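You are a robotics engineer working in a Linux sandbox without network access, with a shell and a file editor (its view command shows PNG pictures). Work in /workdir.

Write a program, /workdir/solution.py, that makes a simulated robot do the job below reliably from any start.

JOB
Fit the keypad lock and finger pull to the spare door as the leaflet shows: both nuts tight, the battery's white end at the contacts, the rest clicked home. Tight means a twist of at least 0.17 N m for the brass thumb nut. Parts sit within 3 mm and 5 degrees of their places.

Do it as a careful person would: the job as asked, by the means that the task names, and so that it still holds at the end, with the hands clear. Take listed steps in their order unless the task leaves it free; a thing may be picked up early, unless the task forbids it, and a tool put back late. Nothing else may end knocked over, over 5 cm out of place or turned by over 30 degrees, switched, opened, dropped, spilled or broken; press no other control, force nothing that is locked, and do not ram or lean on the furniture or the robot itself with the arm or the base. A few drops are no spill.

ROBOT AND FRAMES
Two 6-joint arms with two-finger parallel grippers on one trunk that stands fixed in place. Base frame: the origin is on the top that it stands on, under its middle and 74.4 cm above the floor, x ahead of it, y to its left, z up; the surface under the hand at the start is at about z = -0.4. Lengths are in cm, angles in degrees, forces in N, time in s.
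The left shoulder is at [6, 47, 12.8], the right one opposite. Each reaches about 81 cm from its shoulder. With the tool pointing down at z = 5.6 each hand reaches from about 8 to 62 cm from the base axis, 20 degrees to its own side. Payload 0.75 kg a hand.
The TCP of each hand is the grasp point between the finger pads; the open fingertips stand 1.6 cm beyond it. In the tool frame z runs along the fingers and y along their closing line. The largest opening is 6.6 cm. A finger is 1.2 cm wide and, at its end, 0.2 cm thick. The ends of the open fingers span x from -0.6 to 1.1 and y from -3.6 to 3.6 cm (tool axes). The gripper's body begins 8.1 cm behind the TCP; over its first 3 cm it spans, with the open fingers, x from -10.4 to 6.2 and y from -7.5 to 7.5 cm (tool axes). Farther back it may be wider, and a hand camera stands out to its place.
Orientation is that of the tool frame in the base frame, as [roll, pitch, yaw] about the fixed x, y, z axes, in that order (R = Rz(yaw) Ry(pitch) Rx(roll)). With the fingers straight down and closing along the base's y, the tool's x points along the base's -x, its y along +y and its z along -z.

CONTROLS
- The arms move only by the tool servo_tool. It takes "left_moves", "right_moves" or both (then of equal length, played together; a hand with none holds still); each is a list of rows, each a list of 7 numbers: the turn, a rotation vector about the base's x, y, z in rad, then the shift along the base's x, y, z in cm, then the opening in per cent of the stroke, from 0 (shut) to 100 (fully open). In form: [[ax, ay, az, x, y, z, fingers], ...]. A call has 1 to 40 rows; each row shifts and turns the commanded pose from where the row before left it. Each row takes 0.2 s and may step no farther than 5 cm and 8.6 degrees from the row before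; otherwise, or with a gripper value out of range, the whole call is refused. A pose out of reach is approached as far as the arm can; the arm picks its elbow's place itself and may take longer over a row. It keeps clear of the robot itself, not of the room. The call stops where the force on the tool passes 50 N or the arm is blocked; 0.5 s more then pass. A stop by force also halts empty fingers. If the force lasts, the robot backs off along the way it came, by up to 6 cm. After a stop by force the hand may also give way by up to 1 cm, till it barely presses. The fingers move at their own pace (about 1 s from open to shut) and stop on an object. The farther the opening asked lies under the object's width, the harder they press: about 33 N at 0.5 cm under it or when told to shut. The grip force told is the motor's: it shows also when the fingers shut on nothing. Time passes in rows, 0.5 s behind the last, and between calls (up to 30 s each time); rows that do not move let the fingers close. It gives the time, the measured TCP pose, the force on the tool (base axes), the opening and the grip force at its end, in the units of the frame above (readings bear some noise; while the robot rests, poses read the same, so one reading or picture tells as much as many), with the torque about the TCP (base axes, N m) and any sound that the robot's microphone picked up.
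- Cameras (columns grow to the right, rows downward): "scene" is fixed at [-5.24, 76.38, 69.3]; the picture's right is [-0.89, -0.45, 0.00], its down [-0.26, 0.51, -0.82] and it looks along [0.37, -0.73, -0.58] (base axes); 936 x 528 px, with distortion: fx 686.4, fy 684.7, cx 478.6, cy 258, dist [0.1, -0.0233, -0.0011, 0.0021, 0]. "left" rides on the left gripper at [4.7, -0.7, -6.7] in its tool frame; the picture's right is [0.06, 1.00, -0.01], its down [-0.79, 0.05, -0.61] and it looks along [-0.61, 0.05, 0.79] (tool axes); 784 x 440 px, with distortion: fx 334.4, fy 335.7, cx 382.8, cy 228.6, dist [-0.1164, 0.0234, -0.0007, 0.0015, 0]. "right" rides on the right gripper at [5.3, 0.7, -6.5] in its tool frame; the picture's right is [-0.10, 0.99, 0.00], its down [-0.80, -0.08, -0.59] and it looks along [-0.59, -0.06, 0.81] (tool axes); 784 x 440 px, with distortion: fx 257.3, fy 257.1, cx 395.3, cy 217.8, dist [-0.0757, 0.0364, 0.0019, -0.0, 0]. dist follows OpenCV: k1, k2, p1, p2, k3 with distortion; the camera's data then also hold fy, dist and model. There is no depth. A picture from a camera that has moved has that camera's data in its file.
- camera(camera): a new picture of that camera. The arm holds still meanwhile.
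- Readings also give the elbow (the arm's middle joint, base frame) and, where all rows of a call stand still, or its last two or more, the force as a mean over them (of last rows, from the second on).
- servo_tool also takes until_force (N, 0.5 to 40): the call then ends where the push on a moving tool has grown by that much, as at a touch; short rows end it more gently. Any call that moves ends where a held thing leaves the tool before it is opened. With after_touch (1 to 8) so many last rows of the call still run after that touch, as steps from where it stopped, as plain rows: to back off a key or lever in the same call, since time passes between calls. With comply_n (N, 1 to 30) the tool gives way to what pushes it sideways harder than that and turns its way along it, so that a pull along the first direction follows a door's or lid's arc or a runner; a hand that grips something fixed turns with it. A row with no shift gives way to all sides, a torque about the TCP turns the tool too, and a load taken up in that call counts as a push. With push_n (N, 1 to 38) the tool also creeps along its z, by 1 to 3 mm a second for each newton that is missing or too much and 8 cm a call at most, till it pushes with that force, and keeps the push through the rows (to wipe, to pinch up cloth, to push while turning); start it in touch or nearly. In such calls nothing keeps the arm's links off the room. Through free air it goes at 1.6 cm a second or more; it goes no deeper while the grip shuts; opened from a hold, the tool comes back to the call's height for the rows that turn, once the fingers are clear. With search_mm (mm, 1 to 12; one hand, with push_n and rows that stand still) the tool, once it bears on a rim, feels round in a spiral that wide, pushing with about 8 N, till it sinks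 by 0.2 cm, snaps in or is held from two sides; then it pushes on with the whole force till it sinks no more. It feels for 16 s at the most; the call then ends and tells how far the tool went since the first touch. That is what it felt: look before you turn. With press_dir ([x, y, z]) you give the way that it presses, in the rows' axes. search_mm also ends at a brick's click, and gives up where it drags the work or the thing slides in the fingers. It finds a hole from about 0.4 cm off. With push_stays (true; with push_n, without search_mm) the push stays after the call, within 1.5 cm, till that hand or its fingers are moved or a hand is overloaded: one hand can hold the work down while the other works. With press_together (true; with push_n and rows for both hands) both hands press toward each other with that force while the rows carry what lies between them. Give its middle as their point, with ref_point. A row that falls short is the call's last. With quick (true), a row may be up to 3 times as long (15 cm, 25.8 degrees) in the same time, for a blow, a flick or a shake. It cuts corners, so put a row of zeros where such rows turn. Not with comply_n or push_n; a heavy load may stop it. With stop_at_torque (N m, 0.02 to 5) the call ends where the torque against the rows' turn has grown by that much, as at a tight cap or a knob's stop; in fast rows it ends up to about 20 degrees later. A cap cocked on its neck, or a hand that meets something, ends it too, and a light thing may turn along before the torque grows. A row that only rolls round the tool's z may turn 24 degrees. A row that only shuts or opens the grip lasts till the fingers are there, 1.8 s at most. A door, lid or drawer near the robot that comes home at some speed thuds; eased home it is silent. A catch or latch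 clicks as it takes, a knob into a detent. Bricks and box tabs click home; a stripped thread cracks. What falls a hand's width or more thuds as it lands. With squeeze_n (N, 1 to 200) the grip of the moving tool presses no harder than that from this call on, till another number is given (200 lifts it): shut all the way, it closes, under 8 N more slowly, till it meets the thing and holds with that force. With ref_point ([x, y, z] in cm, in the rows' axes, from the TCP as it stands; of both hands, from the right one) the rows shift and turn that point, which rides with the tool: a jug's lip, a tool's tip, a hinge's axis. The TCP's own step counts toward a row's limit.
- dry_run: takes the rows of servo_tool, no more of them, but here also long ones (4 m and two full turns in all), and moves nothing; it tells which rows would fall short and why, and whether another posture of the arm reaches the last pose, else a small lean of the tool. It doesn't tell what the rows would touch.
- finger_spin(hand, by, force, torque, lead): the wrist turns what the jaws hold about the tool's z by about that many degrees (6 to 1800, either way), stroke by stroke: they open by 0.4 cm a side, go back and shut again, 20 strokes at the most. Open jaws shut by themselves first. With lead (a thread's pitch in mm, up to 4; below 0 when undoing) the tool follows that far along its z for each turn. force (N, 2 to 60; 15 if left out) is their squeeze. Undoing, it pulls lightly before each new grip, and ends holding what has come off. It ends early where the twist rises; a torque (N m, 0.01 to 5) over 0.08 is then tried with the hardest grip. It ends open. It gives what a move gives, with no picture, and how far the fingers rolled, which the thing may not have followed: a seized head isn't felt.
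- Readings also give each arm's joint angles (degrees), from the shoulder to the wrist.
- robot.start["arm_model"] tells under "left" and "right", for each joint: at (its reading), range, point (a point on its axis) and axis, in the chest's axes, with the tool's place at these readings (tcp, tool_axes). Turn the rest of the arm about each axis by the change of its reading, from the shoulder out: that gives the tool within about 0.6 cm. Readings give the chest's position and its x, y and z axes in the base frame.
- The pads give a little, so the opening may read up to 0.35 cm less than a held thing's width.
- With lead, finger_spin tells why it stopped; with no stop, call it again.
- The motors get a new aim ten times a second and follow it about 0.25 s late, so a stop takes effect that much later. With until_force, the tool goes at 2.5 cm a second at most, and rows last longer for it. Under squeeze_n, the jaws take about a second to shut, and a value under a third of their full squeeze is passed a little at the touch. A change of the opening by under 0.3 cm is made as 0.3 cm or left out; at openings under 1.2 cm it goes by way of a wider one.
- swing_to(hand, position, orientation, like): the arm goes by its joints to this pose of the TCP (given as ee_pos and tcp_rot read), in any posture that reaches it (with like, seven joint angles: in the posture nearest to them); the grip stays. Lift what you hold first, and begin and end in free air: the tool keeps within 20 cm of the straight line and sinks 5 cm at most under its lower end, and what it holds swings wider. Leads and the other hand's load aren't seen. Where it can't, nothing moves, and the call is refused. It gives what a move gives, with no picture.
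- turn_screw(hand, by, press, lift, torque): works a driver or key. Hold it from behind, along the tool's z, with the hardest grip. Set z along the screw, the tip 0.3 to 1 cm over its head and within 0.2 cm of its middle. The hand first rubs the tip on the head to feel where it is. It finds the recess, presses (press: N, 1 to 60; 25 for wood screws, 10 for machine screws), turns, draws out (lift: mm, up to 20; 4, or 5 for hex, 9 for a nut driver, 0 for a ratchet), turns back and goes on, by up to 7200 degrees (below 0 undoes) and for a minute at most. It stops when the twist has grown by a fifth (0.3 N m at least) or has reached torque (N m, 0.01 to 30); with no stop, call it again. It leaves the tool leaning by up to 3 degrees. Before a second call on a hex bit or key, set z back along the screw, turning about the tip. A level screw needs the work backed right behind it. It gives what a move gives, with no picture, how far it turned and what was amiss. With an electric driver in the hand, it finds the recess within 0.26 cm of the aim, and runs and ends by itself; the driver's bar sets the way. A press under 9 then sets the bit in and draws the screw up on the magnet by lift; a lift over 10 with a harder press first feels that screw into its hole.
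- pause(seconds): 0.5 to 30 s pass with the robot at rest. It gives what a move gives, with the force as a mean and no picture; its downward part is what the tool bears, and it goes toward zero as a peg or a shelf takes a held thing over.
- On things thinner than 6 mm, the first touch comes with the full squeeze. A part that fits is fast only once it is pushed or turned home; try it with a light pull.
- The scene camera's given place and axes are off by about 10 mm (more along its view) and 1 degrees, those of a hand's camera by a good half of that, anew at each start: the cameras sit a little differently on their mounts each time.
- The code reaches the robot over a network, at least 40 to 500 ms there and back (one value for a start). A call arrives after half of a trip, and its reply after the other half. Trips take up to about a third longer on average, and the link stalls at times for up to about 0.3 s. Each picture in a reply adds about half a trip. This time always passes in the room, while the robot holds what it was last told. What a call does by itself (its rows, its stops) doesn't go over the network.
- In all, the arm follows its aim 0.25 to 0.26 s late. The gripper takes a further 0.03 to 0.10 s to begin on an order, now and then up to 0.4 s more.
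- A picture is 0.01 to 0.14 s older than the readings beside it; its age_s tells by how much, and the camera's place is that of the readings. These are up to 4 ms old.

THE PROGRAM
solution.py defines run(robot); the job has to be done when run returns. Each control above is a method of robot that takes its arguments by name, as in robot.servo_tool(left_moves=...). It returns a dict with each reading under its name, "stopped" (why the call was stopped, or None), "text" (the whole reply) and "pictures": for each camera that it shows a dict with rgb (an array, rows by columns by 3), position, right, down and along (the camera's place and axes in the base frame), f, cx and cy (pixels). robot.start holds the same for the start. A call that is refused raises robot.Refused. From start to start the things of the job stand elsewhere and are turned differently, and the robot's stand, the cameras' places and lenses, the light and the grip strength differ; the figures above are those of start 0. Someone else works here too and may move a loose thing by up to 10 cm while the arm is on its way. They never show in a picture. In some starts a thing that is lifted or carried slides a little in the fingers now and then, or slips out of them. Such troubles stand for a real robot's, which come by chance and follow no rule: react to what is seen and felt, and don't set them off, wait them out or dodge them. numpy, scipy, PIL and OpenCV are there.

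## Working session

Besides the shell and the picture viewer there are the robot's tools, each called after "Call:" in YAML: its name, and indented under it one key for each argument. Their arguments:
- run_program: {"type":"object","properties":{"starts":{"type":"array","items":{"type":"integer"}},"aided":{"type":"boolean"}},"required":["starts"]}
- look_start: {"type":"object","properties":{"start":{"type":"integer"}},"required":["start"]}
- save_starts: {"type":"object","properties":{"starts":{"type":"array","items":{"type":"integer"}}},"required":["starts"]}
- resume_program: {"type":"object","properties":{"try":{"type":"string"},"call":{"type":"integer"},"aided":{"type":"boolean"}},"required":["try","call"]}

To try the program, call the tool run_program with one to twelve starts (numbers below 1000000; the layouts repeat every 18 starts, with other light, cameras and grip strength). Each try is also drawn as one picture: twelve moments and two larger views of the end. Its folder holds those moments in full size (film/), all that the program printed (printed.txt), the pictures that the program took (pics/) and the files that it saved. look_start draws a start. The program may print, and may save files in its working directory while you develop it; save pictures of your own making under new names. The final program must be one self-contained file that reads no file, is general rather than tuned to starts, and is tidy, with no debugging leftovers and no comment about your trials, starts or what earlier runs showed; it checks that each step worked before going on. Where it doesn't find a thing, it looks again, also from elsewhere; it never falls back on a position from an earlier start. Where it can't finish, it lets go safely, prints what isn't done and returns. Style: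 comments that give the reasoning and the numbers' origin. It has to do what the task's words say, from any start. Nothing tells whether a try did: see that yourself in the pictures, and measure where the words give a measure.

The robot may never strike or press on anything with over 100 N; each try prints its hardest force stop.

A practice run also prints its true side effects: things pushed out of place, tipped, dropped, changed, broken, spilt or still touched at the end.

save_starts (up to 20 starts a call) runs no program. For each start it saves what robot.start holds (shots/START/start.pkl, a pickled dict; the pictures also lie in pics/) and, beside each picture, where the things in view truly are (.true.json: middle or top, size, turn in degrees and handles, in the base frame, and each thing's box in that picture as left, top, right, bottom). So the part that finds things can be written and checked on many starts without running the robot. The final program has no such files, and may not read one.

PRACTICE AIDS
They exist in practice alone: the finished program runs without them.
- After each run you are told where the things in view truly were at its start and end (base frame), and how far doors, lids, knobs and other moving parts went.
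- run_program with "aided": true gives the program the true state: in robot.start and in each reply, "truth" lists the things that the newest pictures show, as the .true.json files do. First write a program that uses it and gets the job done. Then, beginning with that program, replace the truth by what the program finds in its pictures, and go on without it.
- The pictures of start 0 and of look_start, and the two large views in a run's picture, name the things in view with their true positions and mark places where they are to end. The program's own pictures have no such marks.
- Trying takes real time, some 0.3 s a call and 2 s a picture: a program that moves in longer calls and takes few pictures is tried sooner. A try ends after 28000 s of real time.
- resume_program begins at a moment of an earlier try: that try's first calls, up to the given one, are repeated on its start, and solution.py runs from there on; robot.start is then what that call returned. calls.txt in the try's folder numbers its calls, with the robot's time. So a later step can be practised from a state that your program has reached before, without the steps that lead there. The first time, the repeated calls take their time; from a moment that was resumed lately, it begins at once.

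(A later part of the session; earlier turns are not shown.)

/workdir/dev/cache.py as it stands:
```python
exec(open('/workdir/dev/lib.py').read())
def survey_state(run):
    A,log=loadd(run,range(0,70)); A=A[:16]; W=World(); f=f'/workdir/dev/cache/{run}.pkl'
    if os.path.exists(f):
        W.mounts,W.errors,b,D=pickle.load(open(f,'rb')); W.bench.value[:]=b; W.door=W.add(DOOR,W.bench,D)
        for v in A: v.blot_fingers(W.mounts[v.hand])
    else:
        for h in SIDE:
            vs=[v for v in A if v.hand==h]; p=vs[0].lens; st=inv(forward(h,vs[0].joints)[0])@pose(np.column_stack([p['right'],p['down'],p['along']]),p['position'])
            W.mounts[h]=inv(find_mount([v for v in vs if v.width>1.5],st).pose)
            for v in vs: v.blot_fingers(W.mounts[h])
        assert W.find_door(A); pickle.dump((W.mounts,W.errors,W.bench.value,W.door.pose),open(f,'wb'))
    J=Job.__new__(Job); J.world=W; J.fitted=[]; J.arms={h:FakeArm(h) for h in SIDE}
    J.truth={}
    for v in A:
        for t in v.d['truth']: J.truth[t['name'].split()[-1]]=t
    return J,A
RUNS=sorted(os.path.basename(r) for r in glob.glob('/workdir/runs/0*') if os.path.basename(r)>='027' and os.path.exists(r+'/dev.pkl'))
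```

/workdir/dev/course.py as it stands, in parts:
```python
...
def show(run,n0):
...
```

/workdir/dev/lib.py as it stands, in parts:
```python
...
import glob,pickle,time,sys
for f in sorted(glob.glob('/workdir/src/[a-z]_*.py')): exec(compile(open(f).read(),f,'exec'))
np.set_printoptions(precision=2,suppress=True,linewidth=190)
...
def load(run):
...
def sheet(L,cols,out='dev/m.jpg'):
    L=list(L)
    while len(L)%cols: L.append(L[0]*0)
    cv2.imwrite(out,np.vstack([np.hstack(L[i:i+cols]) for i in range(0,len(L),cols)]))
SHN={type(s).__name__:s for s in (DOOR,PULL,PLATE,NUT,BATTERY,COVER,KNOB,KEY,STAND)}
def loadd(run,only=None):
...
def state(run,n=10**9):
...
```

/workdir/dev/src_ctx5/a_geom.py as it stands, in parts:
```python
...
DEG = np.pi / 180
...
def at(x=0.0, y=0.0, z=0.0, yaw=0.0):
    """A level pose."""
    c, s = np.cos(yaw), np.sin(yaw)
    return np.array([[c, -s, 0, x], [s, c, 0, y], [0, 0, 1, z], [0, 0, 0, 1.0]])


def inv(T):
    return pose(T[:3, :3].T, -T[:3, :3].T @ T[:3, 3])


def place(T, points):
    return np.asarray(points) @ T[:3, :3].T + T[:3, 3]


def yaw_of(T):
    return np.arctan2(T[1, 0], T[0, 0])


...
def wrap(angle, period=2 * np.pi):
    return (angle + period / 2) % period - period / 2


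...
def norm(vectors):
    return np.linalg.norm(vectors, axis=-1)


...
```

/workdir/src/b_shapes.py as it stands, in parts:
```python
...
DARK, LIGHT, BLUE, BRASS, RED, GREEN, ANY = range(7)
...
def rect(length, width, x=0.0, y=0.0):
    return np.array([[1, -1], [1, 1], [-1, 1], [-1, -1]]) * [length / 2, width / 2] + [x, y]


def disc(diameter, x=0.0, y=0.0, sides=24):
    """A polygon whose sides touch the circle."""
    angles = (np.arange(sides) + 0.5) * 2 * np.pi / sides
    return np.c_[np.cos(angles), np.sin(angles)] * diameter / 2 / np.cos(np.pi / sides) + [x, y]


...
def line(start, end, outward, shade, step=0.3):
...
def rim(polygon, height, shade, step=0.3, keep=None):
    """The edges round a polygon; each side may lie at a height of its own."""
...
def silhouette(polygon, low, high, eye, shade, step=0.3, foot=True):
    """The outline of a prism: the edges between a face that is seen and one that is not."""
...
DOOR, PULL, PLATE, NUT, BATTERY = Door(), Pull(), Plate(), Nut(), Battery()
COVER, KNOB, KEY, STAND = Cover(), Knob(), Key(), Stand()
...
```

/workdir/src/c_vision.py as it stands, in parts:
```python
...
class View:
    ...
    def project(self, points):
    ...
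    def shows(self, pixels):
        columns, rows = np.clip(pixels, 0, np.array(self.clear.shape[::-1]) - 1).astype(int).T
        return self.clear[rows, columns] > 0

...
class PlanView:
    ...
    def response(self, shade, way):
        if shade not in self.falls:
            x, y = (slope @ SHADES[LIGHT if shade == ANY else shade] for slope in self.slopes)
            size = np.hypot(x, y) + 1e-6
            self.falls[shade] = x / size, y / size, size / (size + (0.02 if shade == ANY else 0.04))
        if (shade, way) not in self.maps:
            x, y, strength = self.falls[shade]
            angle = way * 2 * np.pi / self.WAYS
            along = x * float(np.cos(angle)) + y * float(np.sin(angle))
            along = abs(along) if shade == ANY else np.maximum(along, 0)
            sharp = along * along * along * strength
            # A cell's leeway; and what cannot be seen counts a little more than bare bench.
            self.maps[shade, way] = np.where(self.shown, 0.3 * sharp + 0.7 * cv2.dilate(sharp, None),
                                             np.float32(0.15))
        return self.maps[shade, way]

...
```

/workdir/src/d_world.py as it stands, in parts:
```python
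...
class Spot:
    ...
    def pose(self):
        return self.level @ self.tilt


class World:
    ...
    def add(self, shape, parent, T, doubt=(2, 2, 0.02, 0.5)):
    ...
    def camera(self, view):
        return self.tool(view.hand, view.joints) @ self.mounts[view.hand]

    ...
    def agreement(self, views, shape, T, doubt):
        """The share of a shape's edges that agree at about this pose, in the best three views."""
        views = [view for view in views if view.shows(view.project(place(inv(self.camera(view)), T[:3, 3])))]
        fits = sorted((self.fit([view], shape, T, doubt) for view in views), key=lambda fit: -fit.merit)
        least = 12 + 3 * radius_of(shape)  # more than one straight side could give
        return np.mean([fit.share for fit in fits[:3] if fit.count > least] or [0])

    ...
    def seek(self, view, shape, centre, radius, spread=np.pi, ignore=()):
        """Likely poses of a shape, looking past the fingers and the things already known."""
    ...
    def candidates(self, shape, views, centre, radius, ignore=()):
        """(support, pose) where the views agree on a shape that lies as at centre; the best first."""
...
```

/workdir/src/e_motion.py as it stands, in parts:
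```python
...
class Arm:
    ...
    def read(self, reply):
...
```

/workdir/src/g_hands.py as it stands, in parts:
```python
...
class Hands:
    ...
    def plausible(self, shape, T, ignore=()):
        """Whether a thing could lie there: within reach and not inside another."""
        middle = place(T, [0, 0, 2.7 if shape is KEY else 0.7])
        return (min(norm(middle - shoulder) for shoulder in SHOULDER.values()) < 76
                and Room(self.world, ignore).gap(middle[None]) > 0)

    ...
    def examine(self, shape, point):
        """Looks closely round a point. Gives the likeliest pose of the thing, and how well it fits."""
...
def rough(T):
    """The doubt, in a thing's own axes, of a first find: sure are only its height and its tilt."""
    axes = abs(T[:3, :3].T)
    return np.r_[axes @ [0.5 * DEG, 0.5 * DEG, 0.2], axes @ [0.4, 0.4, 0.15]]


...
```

```bash
cd /workdir && cat > dev/t2.py <<'E'
exec(open('/workdir/dev/cache.py').read())
LEAN=0.73
def find_leaflet(self, views):
    face = np.array([(LEAN * z, y, z) for y in np.linspace(-20, 20, 14) for z in np.linspace(1, 25, 12)])
    maps=[]
    for view in views:
        grey = cv2.GaussianBlur(view.image.mean(2), (0, 0), 1)
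        lines = cv2.morphologyEx(grey, cv2.MORPH_BLACKHAT, np.ones((25, 25))) > 0.15
        lines &= cv2.morphologyEx(grey, cv2.MORPH_CLOSE, np.ones((25, 25))) > 0.6
        maps.append((np.minimum(cv2.blur(lines.astype(np.float32), (21, 21)),0.2)-0.1) * cv2.erode(view.clear,np.ones((15,15))))
    def score(T):
        tot=0
        for view,m,c in zip(views,maps,cams):
            u=np.clip(view.project(place(c@T,face)),0,[783,439]).astype(int); tot+=m[u[:,1],u[:,0]].sum()
        return tot
    cams=[inv(self.camera(v)) for v in views]
    best=self.bench.pose@at(56,15)
    for step in (4,2,1):
        best=max((best@at(x*step,y*step*2,0,t*step*2*DEG) for x,y,t in product(range(-3,4),repeat=3)),key=score)
    return best,score(best),maps
for r in RUNS[int(sys.argv[1])::2]:
    J,A=survey_state(r); W=J.world; t0=time.time(); T,s,maps=find_leaflet(W,A); t=J.truth['leaflet']
    TT=at(*t['centre'][:2],t['foot_top_z'][0],(t['yaw']+90)*DEG)@at(-t['size'][1]/2); d=inv(TT)@T
    print(r,'%.0f'%s,d[:2,3],'%.0f'%(yaw_of(d)/DEG),t['size'][0],'%.1fs'%(time.time()-t0))
E
(python dev/t2.py 0 & python dev/t2.py 1; wait)
```

```text
027_start18 38 [-0.83  1.29] -5 42.7 0.9s
027_start21 53 [-0.16 -1.56] 4 41.3 0.9s
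027_start23 37 [ 0.13 -2.35] 10 44.6 0.9s
028_start18 37 [-0.83  1.29] -5 42.7 0.9s
028_start22 65 [4.99 5.6 ] -43 40.3 0.9s
028_start27 41 [ 0.3 -5.9] 19 40.1 0.9s
028_start29 36 [0.54 2.81] -5 40.0 0.9s
028_start31 48 [ 0.45 -4.11] 10 44.2 0.9s
028_start33 48 [ 1.1  -0.63] 3 42.3 0.9s
029_start18 38 [-0.83  1.29] -5 42.7 0.9s
029_start27 41 [ 0.3 -5.9] 19 40.1 0.9s
029_start35 49 [-0.76  1.04] 1 41.1 0.9s
029_start39 50 [-0.23  0.43] 4 41.3 0.9s
029_start41 57 [10.57  3.6 ] -35 44.6 0.9s
029_start44 57 [-2.73  0.52] -3 43.1 0.9s
027_start19 56 [2.57 6.76] -41 45.0 0.9s
027_start22 65 [4.99 5.6 ] -43 40.3 0.9s
027_start24 35 [-0.08 -0.42] 2 42.7 0.9s
028_start20 65 [-0.09 -0.83] 3 43.4 0.9s
028_start24 35 [-0.15  1.58] 2 42.7 0.9s
028_start28 51 [ 1.34 -2.09] 8 41.9 0.9s
028_start30 51 [2.13 0.69] -11 45.2 0.9s
028_start32 48 [-1.83 -0.42] -1 43.7 0.9s
028_start35 48 [ 1.86 -2.8 ] 9 41.1 0.9s
029_start24 36 [ 0.16 -4.33] 18 42.7 0.9s
029_start34 37 [ 0.15 -0.97] 6 40.8 0.9s
029_start37 49 [-2.6  -1.61] 3 45.0 0.9s
029_start40 49 [-1.02  1.54] -5 40.3 0.9s
029_start43 47 [-0.51 -4.61] 12 41.7 0.9s
029_start46 38 [ 0.55 -4.19] 6 41.9 0.9s
```

```bash
cd /workdir && sed '/^for r in RUNS/,$d' dev/t2.py > dev/t3.py && cat >> dev/t3.py <<'E'
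L=[]
for r in ('027_start19','029_start24'):
    J,A=survey_state(r); W=J.world; T,s,maps=find_leaflet(W,A); t=J.truth['leaflet']; w,d,h=t['size']
    TT=at(*t['centre'][:2],t['foot_top_z'][0],(t['yaw']+90)*DEG)@at(-d/2)
    P=np.array([(d/h*z,y,z) for y in np.linspace(-w/2,w/2,12) for z in np.linspace(0,h,8)])
    sh=[v.shows(v.project(place(inv(W.camera(v))@TT,P))).sum() for v in A]; print(sh)
    for i in np.argsort(sh)[::-1][:6]:
        v=A[i]; im=v.lens['rgb'][:,:,::-1].copy(); im[maps[i]>0,2]=255
        for u in v.project(place(inv(W.camera(v))@TT,P)).astype(int): cv2.circle(im,tuple(u.tolist()),2,(0,255,0),-1)
        L.append(cv2.resize(im,(480,270)))
sheet(L,3)
E
python dev/t3.py
```

```text
[np.int64(4), np.int64(14), np.int64(35), np.int64(35), np.int64(29), np.int64(26), np.int64(17), np.int64(17), np.int64(60), np.int64(54), np.int64(48), np.int64(2), np.int64(48), np.int64(29), np.int64(0), np.int64(3)]
[np.int64(20), np.int64(32), np.int64(37), np.int64(30), np.int64(38), np.int64(4), np.int64(3), np.int64(15), np.int64(13), np.int64(29), np.int64(38), np.int64(44), np.int64(44), np.int64(17), np.int64(22), np.int64(17)]
```

View /workdir/dev/m.jpg

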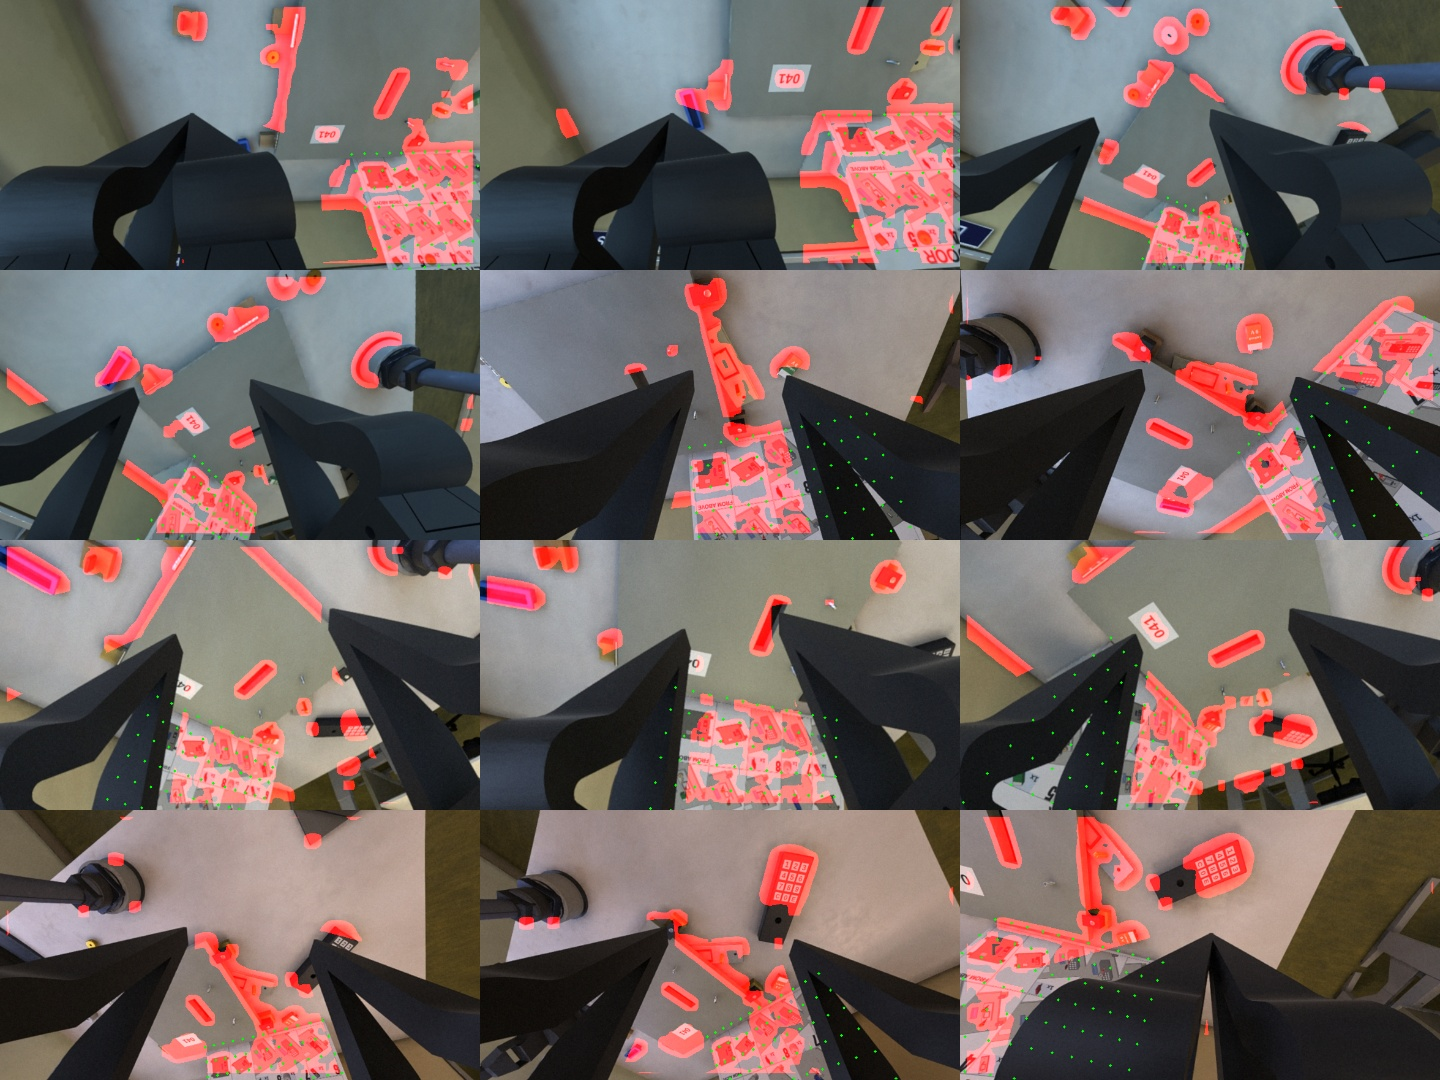

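```bash
cd /workdir && sed -n '/^def shape_points/,$p' src/b_shapes.py | head -60; grep -n "^DOOR\|^PULL\|lru_cache" -A1 src/b_shapes.py | head; cat > dev/t2.py <<'E'
exec(open('/workdir/dev/cache.py').read())
class Leaflet:
    name, face, period, cell = "leaflet", 0.0, 2 * np.pi, float(os.environ.get('C',1))
    LEAN = 0.73
    solids = [(rect(20 - 0.73 * z, 43, 10 + 0.365 * z), z, z + 3) for z in range(0, 27, 3)]
    def edges(self, eye):
        return np.vstack([line([0, -20, 0], [0, 20, 0], [-1, 0, 0], LIGHT, 1.5)] + [line([0, 21.3*s, 0], [14.6, 21.3*s, 20], [0, s, 0], LIGHT, 1.5) for s in (1,-1)])
LEAFLET=Leaflet()
for r in RUNS[int(sys.argv[1])::2]:
    J,A=survey_state(r); W=J.world; t0=time.time(); t=J.truth['leaflet']
    TT=at(*t['centre'][:2],t['foot_top_z'][0],(t['yaw']+90)*DEG)@at(-t['size'][1]/2)
    # direct scoring in the pictures
    rows=LEAFLET.edges(None); P=np.vstack([rows[:,:3]-1.5*rows[:,6:9]+[0,0,2]*(rows[:,6:7]<0),rows[:,:3]+1.5*rows[:,6:9]])
    found=[]
    for v in A:
        found+=W.seek(v,LEAFLET,W.door.pose@at(20,15,-3.8),14,15*DEG)[:1]
    found.sort(key=lambda x:-x[0]); D=inv(W.door.pose)@TT
    print(r,D[:2,3].round(),'%3.0f'%(yaw_of(D)/DEG),'|',*['%.2f %s %.0f;'%(s,(inv(TT)@T)[:2,3].round(),yaw_of(inv(TT)@T)/DEG) for s,T in found[:4]],'%.1fs'%(time.time()-t0))
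E
(python dev/t2.py 0 & python dev/t2.py 1; wait)
```

```text
def shape_points(shape):
    return np.vstack([rim(polygon, z, ANY, 0.7)[:, :3] for polygon, low, high in shape.solids
                      for z in (low, high - 0.05)]
                     + [np.c_[polygon, np.full(len(polygon), (low + high) / 2)]
                        for polygon, low, high in shape.solids if len(polygon) == 4])


def radius_of(shape):
    return max(norm(polygon).max() for polygon, _, _ in shape.solids)


def underside(shape, T):
    return place(T, shape_points(shape))[:, 2].min()


def resting(shape, rotation):
    """The pose of a shape that is turned like this and rests on the origin."""
    points = shape_points(shape) @ rotation.T
    return pose(rotation, -points.min(0) - np.ptp(points, axis=0) * [0.5, 0.5, 0])


class Tipped:
    """A shape that leans or lies on another face, in a level frame under its middle."""
    period = 2 * np.pi

    def __init__(self, shape, rotation):
        size = np.ptp(shape_points(shape) @ rotation.T, axis=0)
        self.shape, self.inner = shape, resting(shape, rotation)
        self.solids = [(rect(*size[:2]), 0, size[2])]
        self.face, self.cell = 0.6 * size[2], shape.cell

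    def edges(self, eye):
        rows = self.shape.edges(place(inv(self.inner), eye))
        turn = self.inner[:3, :3].T
        return np.c_[place(self.inner, rows[:, :3]), rows[:, 3:6] @ turn, rows[:, 6:9] @ turn,
                     rows[:, 9:]]


DOOR, PULL, PLATE, NUT, BATTERY = Door(), Pull(), Plate(), Nut(), Battery()
COVER, KNOB, KEY, STAND = Cover(), Knob(), Key(), Stand()

TIP = 1.58  # the fingertips' z in the tool frame
# Corners of one finger: x, y outward from its pad, z.
FINGER = np.array([[-0.15, -0.02, 1.6], [0.9, -0.02, 1.6], [-0.15, 0.3, 1.6], [0.9, 0.3, 1.6],
                   [1.4, 0.2, -0.9], [1.4, 1.5, -0.9], [-1.7, 0.4, -2.4], [-1.7, 2.0, -2.4],
                   [2.1, 0.6, -4], [2.1, 3.8, -4], [-3.6, 0.9, -8], [-3.6, 3.8, -8]])


def finger_edges(width):
    rows = []
    for side in (1, -1):
        tip_a, tip_b, back, flank, front = (
            np.array([[-0.13, -0.01, 1.55], [0.85, 0, 1.57], [-1.59, 0.396, -2.4],
                      [0.85, 0.172, 1.57], [1.33, 1.271, -0.9]]) + [0, width / 2, 0]) * [1, side, 1]
        rows += [line(tip_a, tip_b, [0, -side, 1], DARK, 0.12),
                 line(tip_a, back, [-1, -side, 0], DARK, 0.2),
                 line(flank, front, [1, 0, 0], DARK, 0.2)]
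    return np.vstack(rows)


241:@lru_cache
242-def shape_points(shape):
--
280:DOOR, PULL, PLATE, NUT, BATTERY = Door(), Pull(), Plate(), Nut(), Battery()
281-COVER, KNOB, KEY, STAND = Cover(), Knob(), Key(), Stand()
027_start18 [20. 25.]   1 | 0.50 [ 12. -23.] 11; 0.47 [1. 0.] 1; 0.43 [1. 1.] -4; 0.38 [3. 2.] 6; 0.2s
027_start21 [20. 12.]   2 | 0.44 [13.  7.] 0; 0.36 [ 14. -10.] 10; 0.35 [15.  3.] -5; 0.35 [ 10. -11.] 0; 0.2s
027_start23 [19. 16.]  -1 | 0.36 [ 2. -6.] 8; 0.36 [16. -3.] -7; 0.35 [15. 11.] -7; 0.33 [-4.  3.] -12; 0.2s
028_start18 [20. 25.]   1 | 0.50 [ 12. -23.] 11; 0.47 [1. 0.] 1; 0.43 [1. 1.] -4; 0.39 [3. 1.] 6; 0.2s
028_start22 [22. 22.]  -3 | 0.40 [  1. -22.] 0; 0.36 [  1. -23.] 0; 0.35 [-9.  8.] 15; 0.33 [12.  7.] 10; 0.2s
028_start27 [23. 17.]  -1 | 0.42 [1. 2.] 4; 0.40 [ 1. -2.] -1; 0.40 [ 0. -0.] 4; 0.34 [ 2. -2.] -1; 0.2s
028_start29 [22. 23.]  -2 | 0.39 [ 1. -2.] 4; 0.37 [1. 3.] 4; 0.37 [ 1. -1.] 4; 0.31 [3. 3.] 4; 0.2s
028_start31 [20. 12.]  -0 | 0.39 [ 5. -3.] -12; 0.34 [1. 1.] -2; 0.33 [-3.  2.] -12; 0.33 [ 9. 11.] -12; 0.2s
028_start33 [19. 10.]   2 | 0.42 [16.  4.] 1; 0.35 [ 4. -8.] -9; 0.33 [11. 11.] -14; 0.33 [15. -9.] 6; 0.2s
029_start18 [20. 25.]   1 | 0.50 [ 12. -23.] 11; 0.47 [1. 0.] 1; 0.43 [1. 1.] -4; 0.39 [3. 2.] 6; 0.2s
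029_start27 [23. 17.]  -1 | 0.42 [1. 2.] 4; 0.40 [ 1. -2.] -1; 0.40 [ 0. -0.] 4; 0.33 [ 2. -2.] -1; 0.2s
029_start35 [22. 18.]   1 | 0.41 [1. 1.] 1; 0.36 [16.  7.] 1; 0.35 [4. 0.] -14; 0.33 [ 5. -1.] -14; 0.2s
029_start39 [20. 12.]   2 | 0.45 [ 1. -0.] 5; 0.44 [13.  6.] 0; 0.41 [ 1. -3.] 5; 0.39 [15. -9.] 5; 0.2s
029_start41 [19. 16.]   0 | 0.43 [15.  9.] 2; 0.42 [15.  9.] -13; 0.34 [16. -2.] -13; 0.33 [-3.  2.] -13; 0.2s
029_start44 [23. 16.]  -1 | 0.48 [-0.  1.] 3; 0.41 [-2.  1.] -7; 0.37 [ -0. -15.] -2; 0.37 [2. 1.] 3; 0.2s
027_start19 [20. 24.]   0 | 0.43 [ 1. -1.] 2; 0.40 [14.  6.] -13; 0.36 [ 1. -6.] 7; 0.36 [14.  5.] -13; 0.2s
027_start22 [22. 22.]  -3 | 0.40 [  1. -22.] 0; 0.36 [-9.  8.] 15; 0.35 [-9.  8.] 15; 0.34 [12. -3.] 0; 0.2s
027_start24 [21.  9.]  -2 | 0.36 [4. 3.] -10; 0.32 [10. 21.] -10; 0.31 [ 9. 11.] -10; 0.31 [ 2. -4.] 5; 0.2s
028_start20 [21. 12.]  -5 | 0.42 [ 8. -1.] -2; 0.37 [13.  8.] 18; 0.37 [10. 16.] -2; 0.36 [14.  2.] -7; 0.2s
028_start24 [21.  9.]  -2 | 0.35 [4. 3.] -10; 0.32 [10. 21.] -10; 0.31 [ 9. 11.] -10; 0.31 [1. 0.] 5; 0.2s
028_start28 [16. 15.]  15 | 0.39 [  3. -16.] -18; 0.38 [5. 1.] -18; 0.36 [17.  5.] -3; 0.34 [ 4. -2.] -8; 0.2s
028_start30 [18.  5.]  -1 | 0.44 [4. 0.] 9; 0.40 [3. 1.] 9; 0.40 [15. -2.] 9; 0.34 [16.  4.] 4; 0.2s
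028_start32 [21. 13.]   1 | 0.40 [-1.  1.] -8; 0.33 [ 1. -5.] 7; 0.32 [6. 2.] -13; 0.31 [ 5. -1.] -13; 0.2s
028_start35 [22. 19.]   1 | 0.36 [16.  7.] 1; 0.36 [4. 0.] -14; 0.33 [ -0. -18.] -4; 0.32 [ 2. -0.] -4; 0.2s
029_start24 [21.  9.]  -2 | 0.36 [5. 4.] -10; 0.32 [10. 21.] -10; 0.31 [ 9. 11.] -10; 0.31 [ 2. -4.] 5; 0.2s
029_start34 [18. 17.]   0 | 0.38 [13. 11.] 7; 0.32 [15. -8.] 12; 0.30 [11.  3.] 12; 0.29 [-1.  1.] -8; 0.2s
029_start37 [20. 24.]   0 | 0.48 [-1.  1.] -3; 0.40 [ 0. -1.] 2; 0.40 [ 1. -1.] 2; 0.38 [0. 1.] 2; 0.2s
029_start40 [22. 22.]  -3 | 0.46 [ 1. -0.] 0; 0.43 [ 2. -1.] 5; 0.38 [-0. -0.] 5; 0.35 [2. 1.] 0; 0.2s
029_start43 [19. 23.]   3 | 0.46 [ 1. -0.] -0; 0.45 [ 1. -0.] -0; 0.40 [14. -3.] 5; 0.34 [16.  7.] 10; 0.2s
029_start46 [16. 15.]  16 | 0.38 [  3. -17.] -18; 0.37 [ 4. -1.] -8; 0.36 [-1. -1.] -3; 0.35 [5. 1.] -18; 0.2s
```

```bash
cd /workdir && cat > dev/t2.py <<'E'
exec(open('/workdir/dev/cache.py').read())
for r in [r for r in RUNS if int(r.split('start')[1])%18 in (1,3,6,7,9,10,12,13,14,16) and r not in('028_start24','027_start24')][int(sys.argv[1])::2]:
    J,A=survey_state(r); W=J.world; t0=time.time()
    P=[v for v in pickle.load(open(f'/workdir/runs/{r}/dev.pkl','rb'))['views'] if v['n']>65 and 'present' in v][0]['present']
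    for s,T in P:
        if s in('Cover','Pull'): W.add(SHN[s],W.bench,T)
    tr=([v.truth['plate'][0] for v in A if 'plate' in v.truth]+[np.eye(4)])[0]
    c=[(s,T) for s,T in W.candidates(PLATE,A,W.bench.pose@at(30),52) if J.plausible(PLATE,T)][:12]
    print(r,*['%s%.2f/%.2f'%('*'*int(norm((T-tr)[:2,3])<2.2 and abs(wrap(yaw_of(T)-yaw_of(tr)))<.3),s,W.agreement(A,PLATE,T,rough(T))) for s,T in c],'%.0fs'%(time.time()-t0))
E
(python dev/t2.py 0 & python dev/t2.py 1; wait) | sed 's/\b0\././g'
```

```text
027_start21 *.51/.85 *.27/.41 .19/.28 .19/.74 .18/.30 .18/.31 .16/.31 .16/.33 .16/.27 .15/.31 .15/.32 .15/.28 57s
028_start28 *1.34/.94 .88/.77 .41/.46 .33/.38 .32/.41 .32/.37 .23/.37 .19/.38 .18/.37 .18/.36 .16/.33 .16/.37 68s
028_start31 *1.31/.95 .90/.77 *.80/.93 *.79/.63 *.66/.65 .50/.30 .33/.46 .25/.32 .25/.41 .24/.33 .22/.33 .20/.35 61s
029_start24 *.52/.94 *.34/.45 *.29/.88 .25/.30 .21/.33 .20/.37 .20/.36 .20/.43 .19/.36 .19/.31 .19/.42 .18/.00 53s
029_start34 .24/.33 .24/.30 .18/.32 .18/.39 .15/.33 .14/.31 .14/.29 .13/.29 .13/.33 .13/.34 .13/.26 .13/.28 58s
029_start39 *.47/.85 *.31/.37 .23/.35 .22/.34 .22/.30 .21/.00 .21/.34 .20/.25 .19/.36 .19/.66 .19/.30 .19/.34 59s
029_start46 *.99/.94 .69/.73 .31/.25 .22/.23 .19/.28 .18/.24 .18/.27 .17/.38 .16/.22 .16/.24 .16/.30 .16/.28 65s
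027_start19 *.83/.90 *.48/.40 .44/.66 .22/.36 .21/.34 .20/.33 .20/.39 .20/.35 .19/.38 .19/.35 .19/.34 .18/.36 63s
028_start27 .23/.30 .23/.37 .22/.50 .22/.42 .21/.31 *.20/.90 .20/.28 .20/.29 .19/.38 .19/.28 .19/.42 .18/.29 55s
028_start30 *1.17/.98 .91/.82 .68/.91 .49/.46 .37/.78 .32/.38 .27/.00 .24/.38 .21/.32 .20/.33 .20/.40 .19/.27 60s
028_start32 *1.20/.92 .85/.88 *.80/.92 .54/.73 .24/.34 .19/.30 .17/.25 .16/.33 .16/.33 .16/.33 .16/.29 .15/.32 65s
029_start27 .24/.51 .22/.34 .22/.32 .22/.42 .21/.32 *.21/.87 .20/.31 .20/.41 .20/.29 .19/.34 .19/.32 .19/.36 56s
029_start37 *.86/.92 .51/.66 *.49/.48 *.41/.00 .26/.41 .25/.37 .24/.33 .23/.44 .23/.38 .20/.34 .20/.38 .20/.33 59s
029_start43 *1.33/.98 .93/.76 *.80/.93 *.73/.93 .36/.34 .25/.35 .25/.35 .24/.32 .22/.41 .22/.34 .22/.31 .21/.31 67s
```

```bash
cd /workdir && sed -i 's/np.float32(0.15))/np.float32(0.22))/' src/c_vision.py && sed -i "s/^for r in .*/for r in ['028_start27','029_start27','027_start21','029_start34'][int(sys.argv[1])::2]:/" dev/t2.py && (python dev/t2.py 0 & python dev/t2.py 1; wait) | sed 's/\b0\././g'
```

```text
028_start27 *.30/.90 *.24/.77 .23/.37 .22/.51 .22/.42 .21/.31 .20/.28 .20/.29 *.19/.91 .19/.38 .19/.28 .19/.42 55s
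027_start21 *.58/.87 *.33/.40 .31/.74 .30/.50 .20/.28 .19/.31 .18/.30 .17/.29 .16/.31 .16/.43 .16/.27 .15/.31 55s
029_start27 *.31/.91 *.24/.77 .24/.54 *.24/.91 .23/.32 .22/.34 .22/.42 .21/.32 .20/.31 .20/.41 .20/.29 .19/.31 55s
029_start34 .25/.33 .24/.30 .19/.34 .18/.39 .16/.31 .15/.33 .15/.28 .15/.40 .15/.49 .15/.29 .14/.33 .14/.35 57s
```

```bash
cd /workdir && grep -a "tight travel" runs/02[89]*/log.txt | sed 's/runs.//; s/.log.txt//; s/  */ /g' | awk '{print $1,$5,$6}' | tr '\n' ';' | cut -c1-1500; echo; for s in 37 43; do echo "--- $s"; grep -a "DROP\|SLIP\|!!\|search\|found\| put \|fetch" runs/029_start$s/log.txt | sed -n '/DROP knob/,$p' | sed 's/  */ /g; s/\b0\././g' | cut -c1-170 | head -22; done
```

```text
028_start20:[593 0.29 16.86;029_start44:[465 -0.99 13.00;029_start44:[469 -2.06 18.01;029_start44:[578 -1.26 12.98;029_start44:[582 -2.10 18.02;029_start44:[689 -0.63 14.15;029_start44:[693 -0.85 18.14;029_start44:[801 -0.77 12.95;029_start44:[805 -1.74 18.11;029_start44:[912 -0.64 14.12;029_start44:[916 -0.98 17.96;029_start44:[1023 -1.23 12.92;029_start44:[1029 -1.98 18.39;

--- 37
[784 1470s] DROP knob [28.49 3.89 10.21]
[787 1476s] SLIP knob 3.00 .00 [28.52 4.02 10.23]
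[787 1476s] !! the knob has slipped
[803 1505s] search knob [28.52 4.02 6.23] [(70, 95), (69, 95), (68, 96), (67, 96), (55, 10), (52, 16)]
[827 1569s] search knob [39.89 5.72 7.8 ] [(59, 16), (57, 16), (56, 55), (56, 27), (52, 27), (47, 25)]
[840 1601s] search knob [ 45.02 -10.66 4.72] [(58, 57), (58, 21), (56, 9), (54, 57), (54, 12), (53, 83)]
[883 1717s] search knob [42.05 7.93 7.88] [(65, 91), (61, 8), (58, 89), (56, 25), (54, 44), (54, 30)]
[896 1749s] search knob [45.01 13.91 4.76] [(73, 94), (57, 63), (56, 53), (55, 29), (54, 29), (54, 18)]
[908 1785s] search knob [41.23 6.92 7.99] [(63, 5), (57, 21), (54, 22), (49, 5), (47, 17), (46, 104)]
[920 1813s] search knob [56.72 7.68 4.76] [(57, 105), (57, 85), (56, 30), (55, 105), (52, 67), (50, 85)]
[932 1839s] search knob [59.67 12.28 .81] [(65, 117), (64, 118), (52, 79), (47, 40), (46, 40), (45, 90)]
[975 1959s] search knob [ 44.45 -13.4 4.7 ] [(77, 56), (52, 17), (51, 23), (51, 22), (50, 105), (49, 58)]
[988 1987s] search knob [ 46.1 -22.14 4.7 ] [(67, 113), (60, 111), (54, 41), (54, 35), (53, 8), (51, 56)]
[1001 2020s] search knob [41.32 4.83 7.82] [(72, 14), (70, 14), (58, 57), (54, 102), (50, 101), (50, 92)]
[1001 2020s] found [ 44.17 -13.27 4.45] truth-est [-16.17 15.67 -1.45] yaw 40.5 tilt 90
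[1002 2020s] fetch knob right False [ 44.17 -13.27 4.45] [-.47 .31 1.78] r[-16.4 -54.5 -30.8]
[1024 2071s] !! the fingers missed the knob
[1028 2076s] fetch knob right False [ 44.42 -11.82 4.31] [-.61 .4 1.54] r[-70.1 21.2 131.4]
[1033 2087s] fetch knob right False [ 45.65 -11.31 4.44] [-.44 .3 2.2 ] r[-20.6 6.2 145.2]
[1038 2092s] fetch knob right False [ 46.93 -15.21 4.43] [ .47 -.31 1.78] r[ 70.1 -21.2 131.4]
[1044 2100s] fetch knob right False [ 46.73 -12.8 4.36] [-.51 .34 2.13] r[-29.5 8.9 143.9]
[1049 2106s] fetch knob right False [ 44.43 -14.43 4.37] [ .47 -.31 1.78] r[ 70.1 -21.2 131.4]
--- 43
[819 1417s] DROP knob [33.08 3.33 12.36]
[822 1423s] SLIP knob 3.02 .00 [33.04 3.5 12.35]
[822 1423s] !! the knob has slipped
[837 1443s] search knob [33.04 3.5 6.9 ] [(61, 10), (59, 33), (58, 6), (57, 8), (52, 75), (51, 180)]
[849 1476s] search knob [40.24 3.23 7.16] [(61, 101), (60, 101), (56, 10), (53, 15), (52, 20), (51, 9)]
[874 1542s] search knob [38.04 3.82 8.43] [(55, 13), (54, 10), (49, 81), (48, 87), (48, 54), (47, 85)]
[886 1574s] search knob [23.82 13.38 1.45] [(82, 94), (81, 90), (67, 90), (54, 6), (53, 59), (52, 96)]
[886 1574s] found [23.46 15.67 1.63] truth-est [-.06 -1.07 -2.03] yaw 88.2 tilt 90
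[887 1574s] fetch knob left False [23.46 15.67 1.63] [-.18 .77 1.32] r[-62. -78.1 -57.9]
[918 1635s] put [ .12 .1 -.03] r[.1 .1 .4] 90.00 [ .6 -3.5 11.5]
[937 1666s] search knob [24.94 -1.74 3.74] [(58, 92), (57, 92), (57, 9), (53, 13), (51, 107), (46, 9)]
[962 1737s] search knob [40.36 1.53 8.47] [(58, 62), (49, 24), (48, 98), (48, 20), (48, 18), (48, 10)]
[975 1771s] search knob [24.93 -1.48 5.36] [(64, 91), (53, 13), (52, 99), (51, 8), (42, 49), (42, 16)]
[1018 1888s] search knob [40.05 4.23 8.49] [(61, 62), (56, 8), (50, 90), (48, 162), (48, 33), (48, 30)]
[1030 1918s] search knob [58.53 22.79 1.46] [(69, 105), (69, 104), (61, 106), (54, 30), (47, 18), (44, 98)]
[1043 1944s] search knob [58.27 27.48 1.58] [(71, 111), (62, 111), (58, 8), (56, 87), (53, 35), (53, 24)]
[1056 1969s] search knob [57.39 1.9 5.37] [(51, 53), (49, 97), (49, 88), (47, 25), (46, 25), (45, 89)]
[1100 2088s] search knob [41.32 .53 8.47] [(61, 0), (58, 20), (53, 64), (51, 97), (51, 85), (51, 64)]
[1113 2122s] search knob [ 45.55 -31.75 5.34] [(67, 102), (57, 123), (47, 21), (46, 27), (45, 20), (45, 14)]
[1125 2149s] search knob [ 43.82 -17.42 5.34] [(62, 59), (62, 58), (47, 24), (46, 7), (45, 95), (45, 15)]
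[1125 2149s] found [58.65 26.97 2.23] truth-est [-35.05 -28.97 1.27] yaw -58.6 tilt 90
[1126 2149s] fetch knob left False [58.65 26.97 2.23] [-.19 -1.09 1.35] r[ 60.9 51.3 -85.3]
```

```bash
cd /workdir; grep -n "float32(0.2" src/c_vision.py; sed -n '/^class Nut/,/^@lru/p' src/b_shapes.py; cat > dev/t2.py <<'E'
exec(open('/workdir/dev/lib.py').read())
L=[]
for run,a,b in (('029_start37',790,803),('029_start43',876,886),('029_start43',925,937),('029_start43',964,975)):
    V,_=loadd(run,range(a,b+1))
    for v in V[-3:]:
        t=[t for t in v.d['truth'] if 'knob' in t['name']]
        if not t: continue
        c=np.array(t[0]['centre']); p=place(inv(v.d['camera']),c); u=v.project(p); s=260/(7*v.lens['f']/p[2])
        im=cv2.warpAffine(v.lens['rgb'][:,:,::-1].copy(),np.array([[-s,0,130+s*u[0]],[0,-s,130+s*u[1]]]),(260,260),flags=2)
        cv2.putText(im,f'{run[-2:]} {v.n} {t[0]["tilt"]}',(2,12),0,.45,(0,255,255)); L.append(im)
sheet(L,6)
E
python dev/t2.py
```

```text
175:                                             np.float32(0.22))
class Nut:
    name, face, period, cell = "thumb nut", 1.3, 0.0, 0.15
    solids = [(disc(2.5), 0, 1.4)]
    knurl = (disc(2.39, sides=37), 0.25, 1.33)

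    def edges(self, eye):
        hole = rim(disc(0.65), 1.4 if eye[2] > 0.7 else 0, DARK)
        return np.vstack([silhouette(*self.knurl, eye, BRASS), hole])


class Battery:
    """A green block with a white band on top at its +x end, and two terminals beyond that."""
    name, face, period, cell = "battery", 1.75, 2 * np.pi, 0.2
    BAND = 0.9
    body = (rect(4.45, 2.6, -0.175), 0, 1.75)
    solids = [body]
    marks = np.vstack([rim(rect(1.1, 2.5, 1.5), 1.75, LIGHT, 0.15, (1, 1, 0, 1)),
                       line([BAND, -1.2, 1.75], [BAND, 1.2, 1.75], [1, 0, 0], GREEN)])

    def edges(self, eye):
        rows = silhouette(*self.body, eye, GREEN, 0.2)
        if eye[2] < self.face:
            return rows
        green = rows[:, 0] < np.where(rows[:, 2] > 1.7, self.BAND, 2.0)
        return np.vstack([rows[green], self.marks])


class Cover:
    name, face, period, cell = "keypad cover", 3.0, 2 * np.pi, 0.25
    TOP = 2.9
    body = (rect(17.4, 5.56), 0, TOP)
    solids = [body]
    marks = np.vstack([rim(rect(1.45, 1.23, 1.3 + 1.867 * i, 1.564 * j), 3.04, LIGHT, 0.7)
                       for i in range(4) for j in (-1, 0, 1)]
                      + [rim(disc(1.35, Plate.SPINDLE_X), TOP, ANY)])

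    def edges(self, eye):
        rows = silhouette(*self.body, eye, DARK, 0.4)
        return np.vstack([self.marks, rows]) if eye[2] > self.TOP else rows


class Knob:
    """The keyway runs along x; the underside has the square hole for the spindle."""
    name, face, period, cell = "knob", 2.5, np.pi, 0.1
    solids = [(disc(3.2), 0, 2.5)]
    band = (disc(3.2, sides=12), 0, 2.25)
    top = np.vstack([rim(disc(2.95), 2.5, ANY), rim(rect(0.845, 0.225), 2.5, DARK, 0.08)])

    def edges(self, eye):
        # Seen from above, the shiny side mirrors the bench, so that the foot does not show.
        rows = silhouette(*self.band, eye, ANY, 0.5, foot=eye[2] < 1.3 * norm(eye[:2]))
        if eye[2] > self.face:
            return np.vstack([self.top, rows[rows[:, 2] < 2.2]])
        return np.vstack([rows, rim(rect(0.8, 0.8), 0, DARK, 0.15)]) if eye[2] < 0 else rows


class Key:
    """The red bow is a thin core, padded all round; the blade shows only from the side."""
    name, face, period, cell = "key", 3.0, np.pi, 0.15
    PADDING = 0.28
    core = (rect(1.83, 0.04), 1.78, 3.59)
    corners = np.array([[0.915 * x, 0, 2.685 + 0.905 * z, 0.707 * x, 0, -0.707 * z, x, 0, z, RED, 0.1, 1]
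                        for x in (-1, 1) for z in (-1, 1)])
    solids = [(rect(2.4, 0.6), 1.5, 3.87), (rect(0.8, 0.2), 0, 1.5)]
    blade = np.vstack([line([-0.41, 0, 0], [0.41, 0, 0], -UP, ANY, 0.2)]
                      + [line([x, 0, low], [x, 0, high], [x, 0, 0], ANY, 0.2)
                         for half, low, high in ((0.41, 0, 1.1), (0.62, 1.1, 1.5)) for x in (-half, half)])

    def edges(self, eye):
        front = np.r_[0, np.sign(eye[1]), np.zeros(10)]
        rows = np.vstack([silhouette(*self.core, eye, RED, 0.15), self.corners])
        outward = unit(np.cross(rows[:, 3:6], rows[:, :3] - eye))
        rows[:, 6:9] = outward * np.sign((outward * rows[:, 6:9]).sum(1))[:, None]
        rows[:, :3] += self.PADDING * rows[:, 6:9]
        return np.vstack([rows, self.blade + 0.1 * front]) if abs(eye[1]) > eye[2] - 2 else rows


class Stand:
    name, face, period, cell = "key stand", 1.8, np.pi / 2, 0.2
    KEY_FOOT = 0.7
    solids = [(rect(4.4, 4.4), 0, 1.8)]

    def edges(self, eye):
        return silhouette(*self.solids[0], eye, BRASS)


@lru_cache
```

View /workdir/dev/m.jpg

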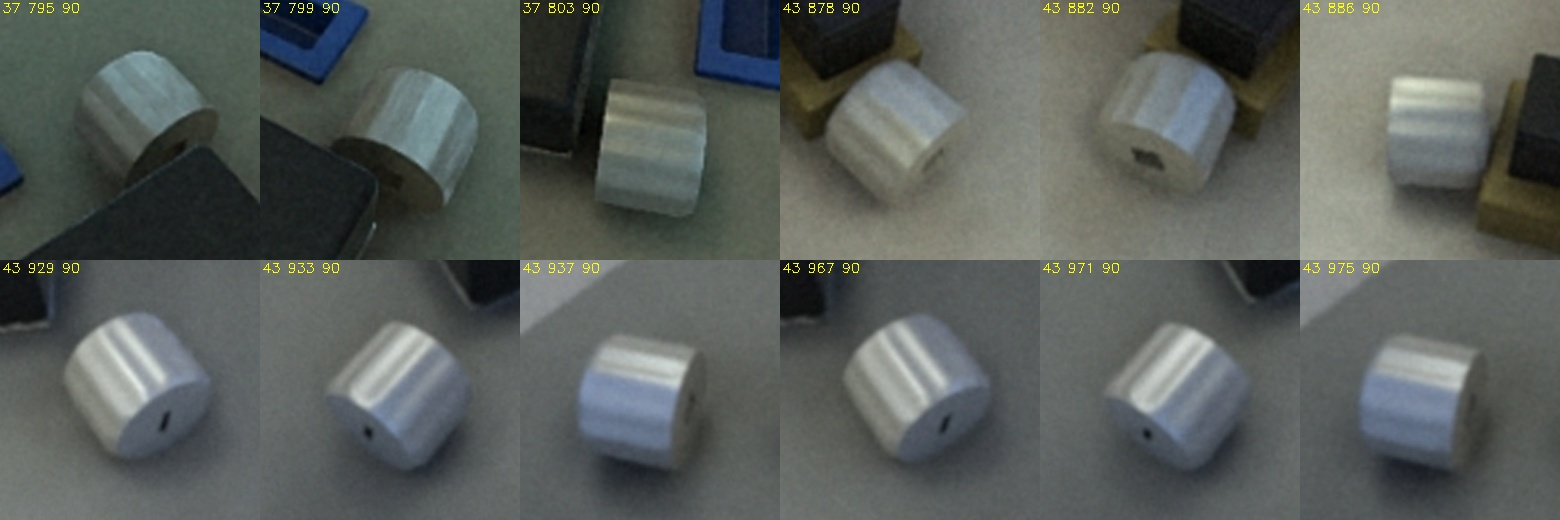

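```bash
cd /workdir && cp -r src dev/src_ctx6 && cat dev/ed.py && cat > dev/e1.py <<'E'
exec(open('/workdir/dev/ed.py').read())
def rep(f,a,b):
    p='/workdir/src/'+f; s=open(p).read(); assert s.count(a)==1,(f,a[:50],s.count(a)); open(p,'w').write(s.replace(a,b))
rep('b_shapes.py','''    def edges(self, eye):
        # Seen from above, the shiny side mirrors the bench, so that the foot does not show.
        rows = silhouette(*self.band, eye, ANY, 0.5, foot=eye[2] < 1.3 * norm(eye[:2]))
        if eye[2] > self.face:
            return np.vstack([self.top, rows[rows[:, 2] < 2.2]])
        return np.vstack([rows, rim(rect(0.8, 0.8), 0, DARK, 0.15)]) if eye[2] < 0 else rows
''','''    def edges(self, eye):
        slope = (eye[2] - self.face / 2) / norm(eye[:2])
        if slope > 0.85:
            # From high above, the shiny side mirrors the bench, so that the foot does not show.
            rows = silhouette(*self.band, eye, ANY, 0.5, foot=slope < 1.15)
            return np.vstack([self.top, rows[rows[:, 2] < 2.2]])
        # From the side it is mostly seen after a fall, at any roll: so its holes count as round.
        rows = [silhouette(disc(3.2), 0.1, 2.4, eye, ANY, 0.4)]
        if abs(slope) > 0.3:
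            rows.append(rim(disc(0.3 if slope > 0 else 0.85, sides=10), self.face * (slope > 0), DARK))
        return np.vstack(rows)
''')
E
python dev/e1.py; cat > dev/t2.py <<'E'
exec(open('/workdir/dev/lib.py').read())
def ex(run,a,b,shape,point):
    V,_=loadd(run,range(a,b+1)); V=V[-3:]; J=state(run,b); J.world.camera=lambda v:v.d['camera']; J.views_of=lambda *a:V
    s,T=J.examine(shape,np.array(point)); t=[t['centre'] for v in V for t in v.d['truth'] if shape.name.split()[-1] in t['name']]
    print(run,b,'%.2f'%s,T is not None and (place(T,[0,0,1.25]),T[:3,2]),t[:1])
C=[('029_start37',790,803,[28.5,4,6]),('029_start43',876,886,[23.8,13.4,1.4]),('029_start43',925,937,[24.9,-1.7,3.7]),('029_start43',964,975,[24.9,-1.5,5.4]),
('029_start37',964,975,[44.45,-13.4,4.7]),('029_start37',886,896,[45,13.9,4.76]),('029_start43',1033,1043,[58.27,27.48,1.58]),('029_start37',990,1001,[41.3,4.8,7.8])]
for run,a,b,p in C[int(sys.argv[1])::2]: ex(run,a,b,KNOB,p)
E
time (python dev/t2.py 0 & python dev/t2.py 1; wait) 2>&1 | sed 's/array//g' | cut -c1-170
```

```text
def sub(f,*pairs):
    f='/workdir/src/'+f; s=open(f).read()
    for a,b in zip(pairs[::2],pairs[1::2]):
        assert s.count(a)==1,(f,s.count(a),a); s=s.replace(a,b)
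    open(f,'w').write(s)
def between(f,a,b,new):
    f='/workdir/src/'+f; s=open(f).read(); assert s.count(a)==1,(f,s.count(a),a); i=s.index(a); j=s.index(b,i+1) if b else len(s)
    open(f,'w').write(s[:i]+new+s[j:])
   search knob [28.5  4.   6. ] [(72, 81), (70, 90), (62, 56), (60, 90), (57, 6), (56, 14)]
029_start37 803 0.72 (([27.51,  2.29,  4.9 ]), ([-0.03, -0.99,  0.16])) [[28.0, 2.4, 4.7]]
   search knob [24.9 -1.7  3.7] [(86, 88), (84, 88), (64, 59), (52, 16), (51, 90), (51, 45)]
029_start43 937 0.86 (([23.72, -2.26,  5.38]), ([-0.89, -0.45,  0.03])) [[23.6, -2.0, 5.4]]
   search knob [ 44.45 -13.4    4.7 ] [(64, 102), (63, 75), (63, 55), (59, 85), (59, 68), (55, 22)]
029_start37 975 0.64 (([ 43.91, -14.58,   4.9 ]), ([-0.98,  0.06, -0.2 ])) [[28.0, 2.4, 4.7]]
   search knob [58.27 27.48  1.58] [(59, 25), (56, 8), (53, 24), (51, 33), (50, 27), (50, 20)]
029_start43 1043 0.59 (([58.38, 32.15,  1.77]), ([0.24, 0.34, 0.91])) [[23.6, -2.0, 5.4]]
   search knob [23.8 13.4  1.4] [(67, 89), (63, 86), (54, 62), (52, 93), (52, 11), (52, 9)]
029_start43 886 0.67 (([23.67, 14.33,  1.57]), ([ 0.14, -0.99,  0.01])) [[23.4, 14.6, 1.5]]
   search knob [24.9 -1.5  5.4] [(72, 90), (65, 82), (64, 64), (55, 15), (49, 170), (47, 8)]
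029_start43 975 0.72 (([23.75, -2.21,  5.37]), ([0.89, 0.45, 0.  ])) [[23.6, -2.0, 5.4]]
   search knob [45.   13.9   4.76] [(65, 90), (65, 73), (60, 94), (58, 50), (56, 34), (55, 104)]
029_start37 896 0.65 (([49.11, 14.9 ,  4.74]), ([-1.  ,  0.02,  0.01])) [[28.0, 2.4, 4.7]]
   search knob [41.3  4.8  7.8] [(63, 99), (61, 98), (58, 99), (56, 61), (51, 90), (50, 22)]
029_start37 1001 0.63 (([40.4 ,  6.96,  7.99]), ([-0.04,  0.99, -0.16])) [[28.0, 2.4, 4.7]]
real	0m46.396s
user	1m21.801s
sys	0m0.579s
```

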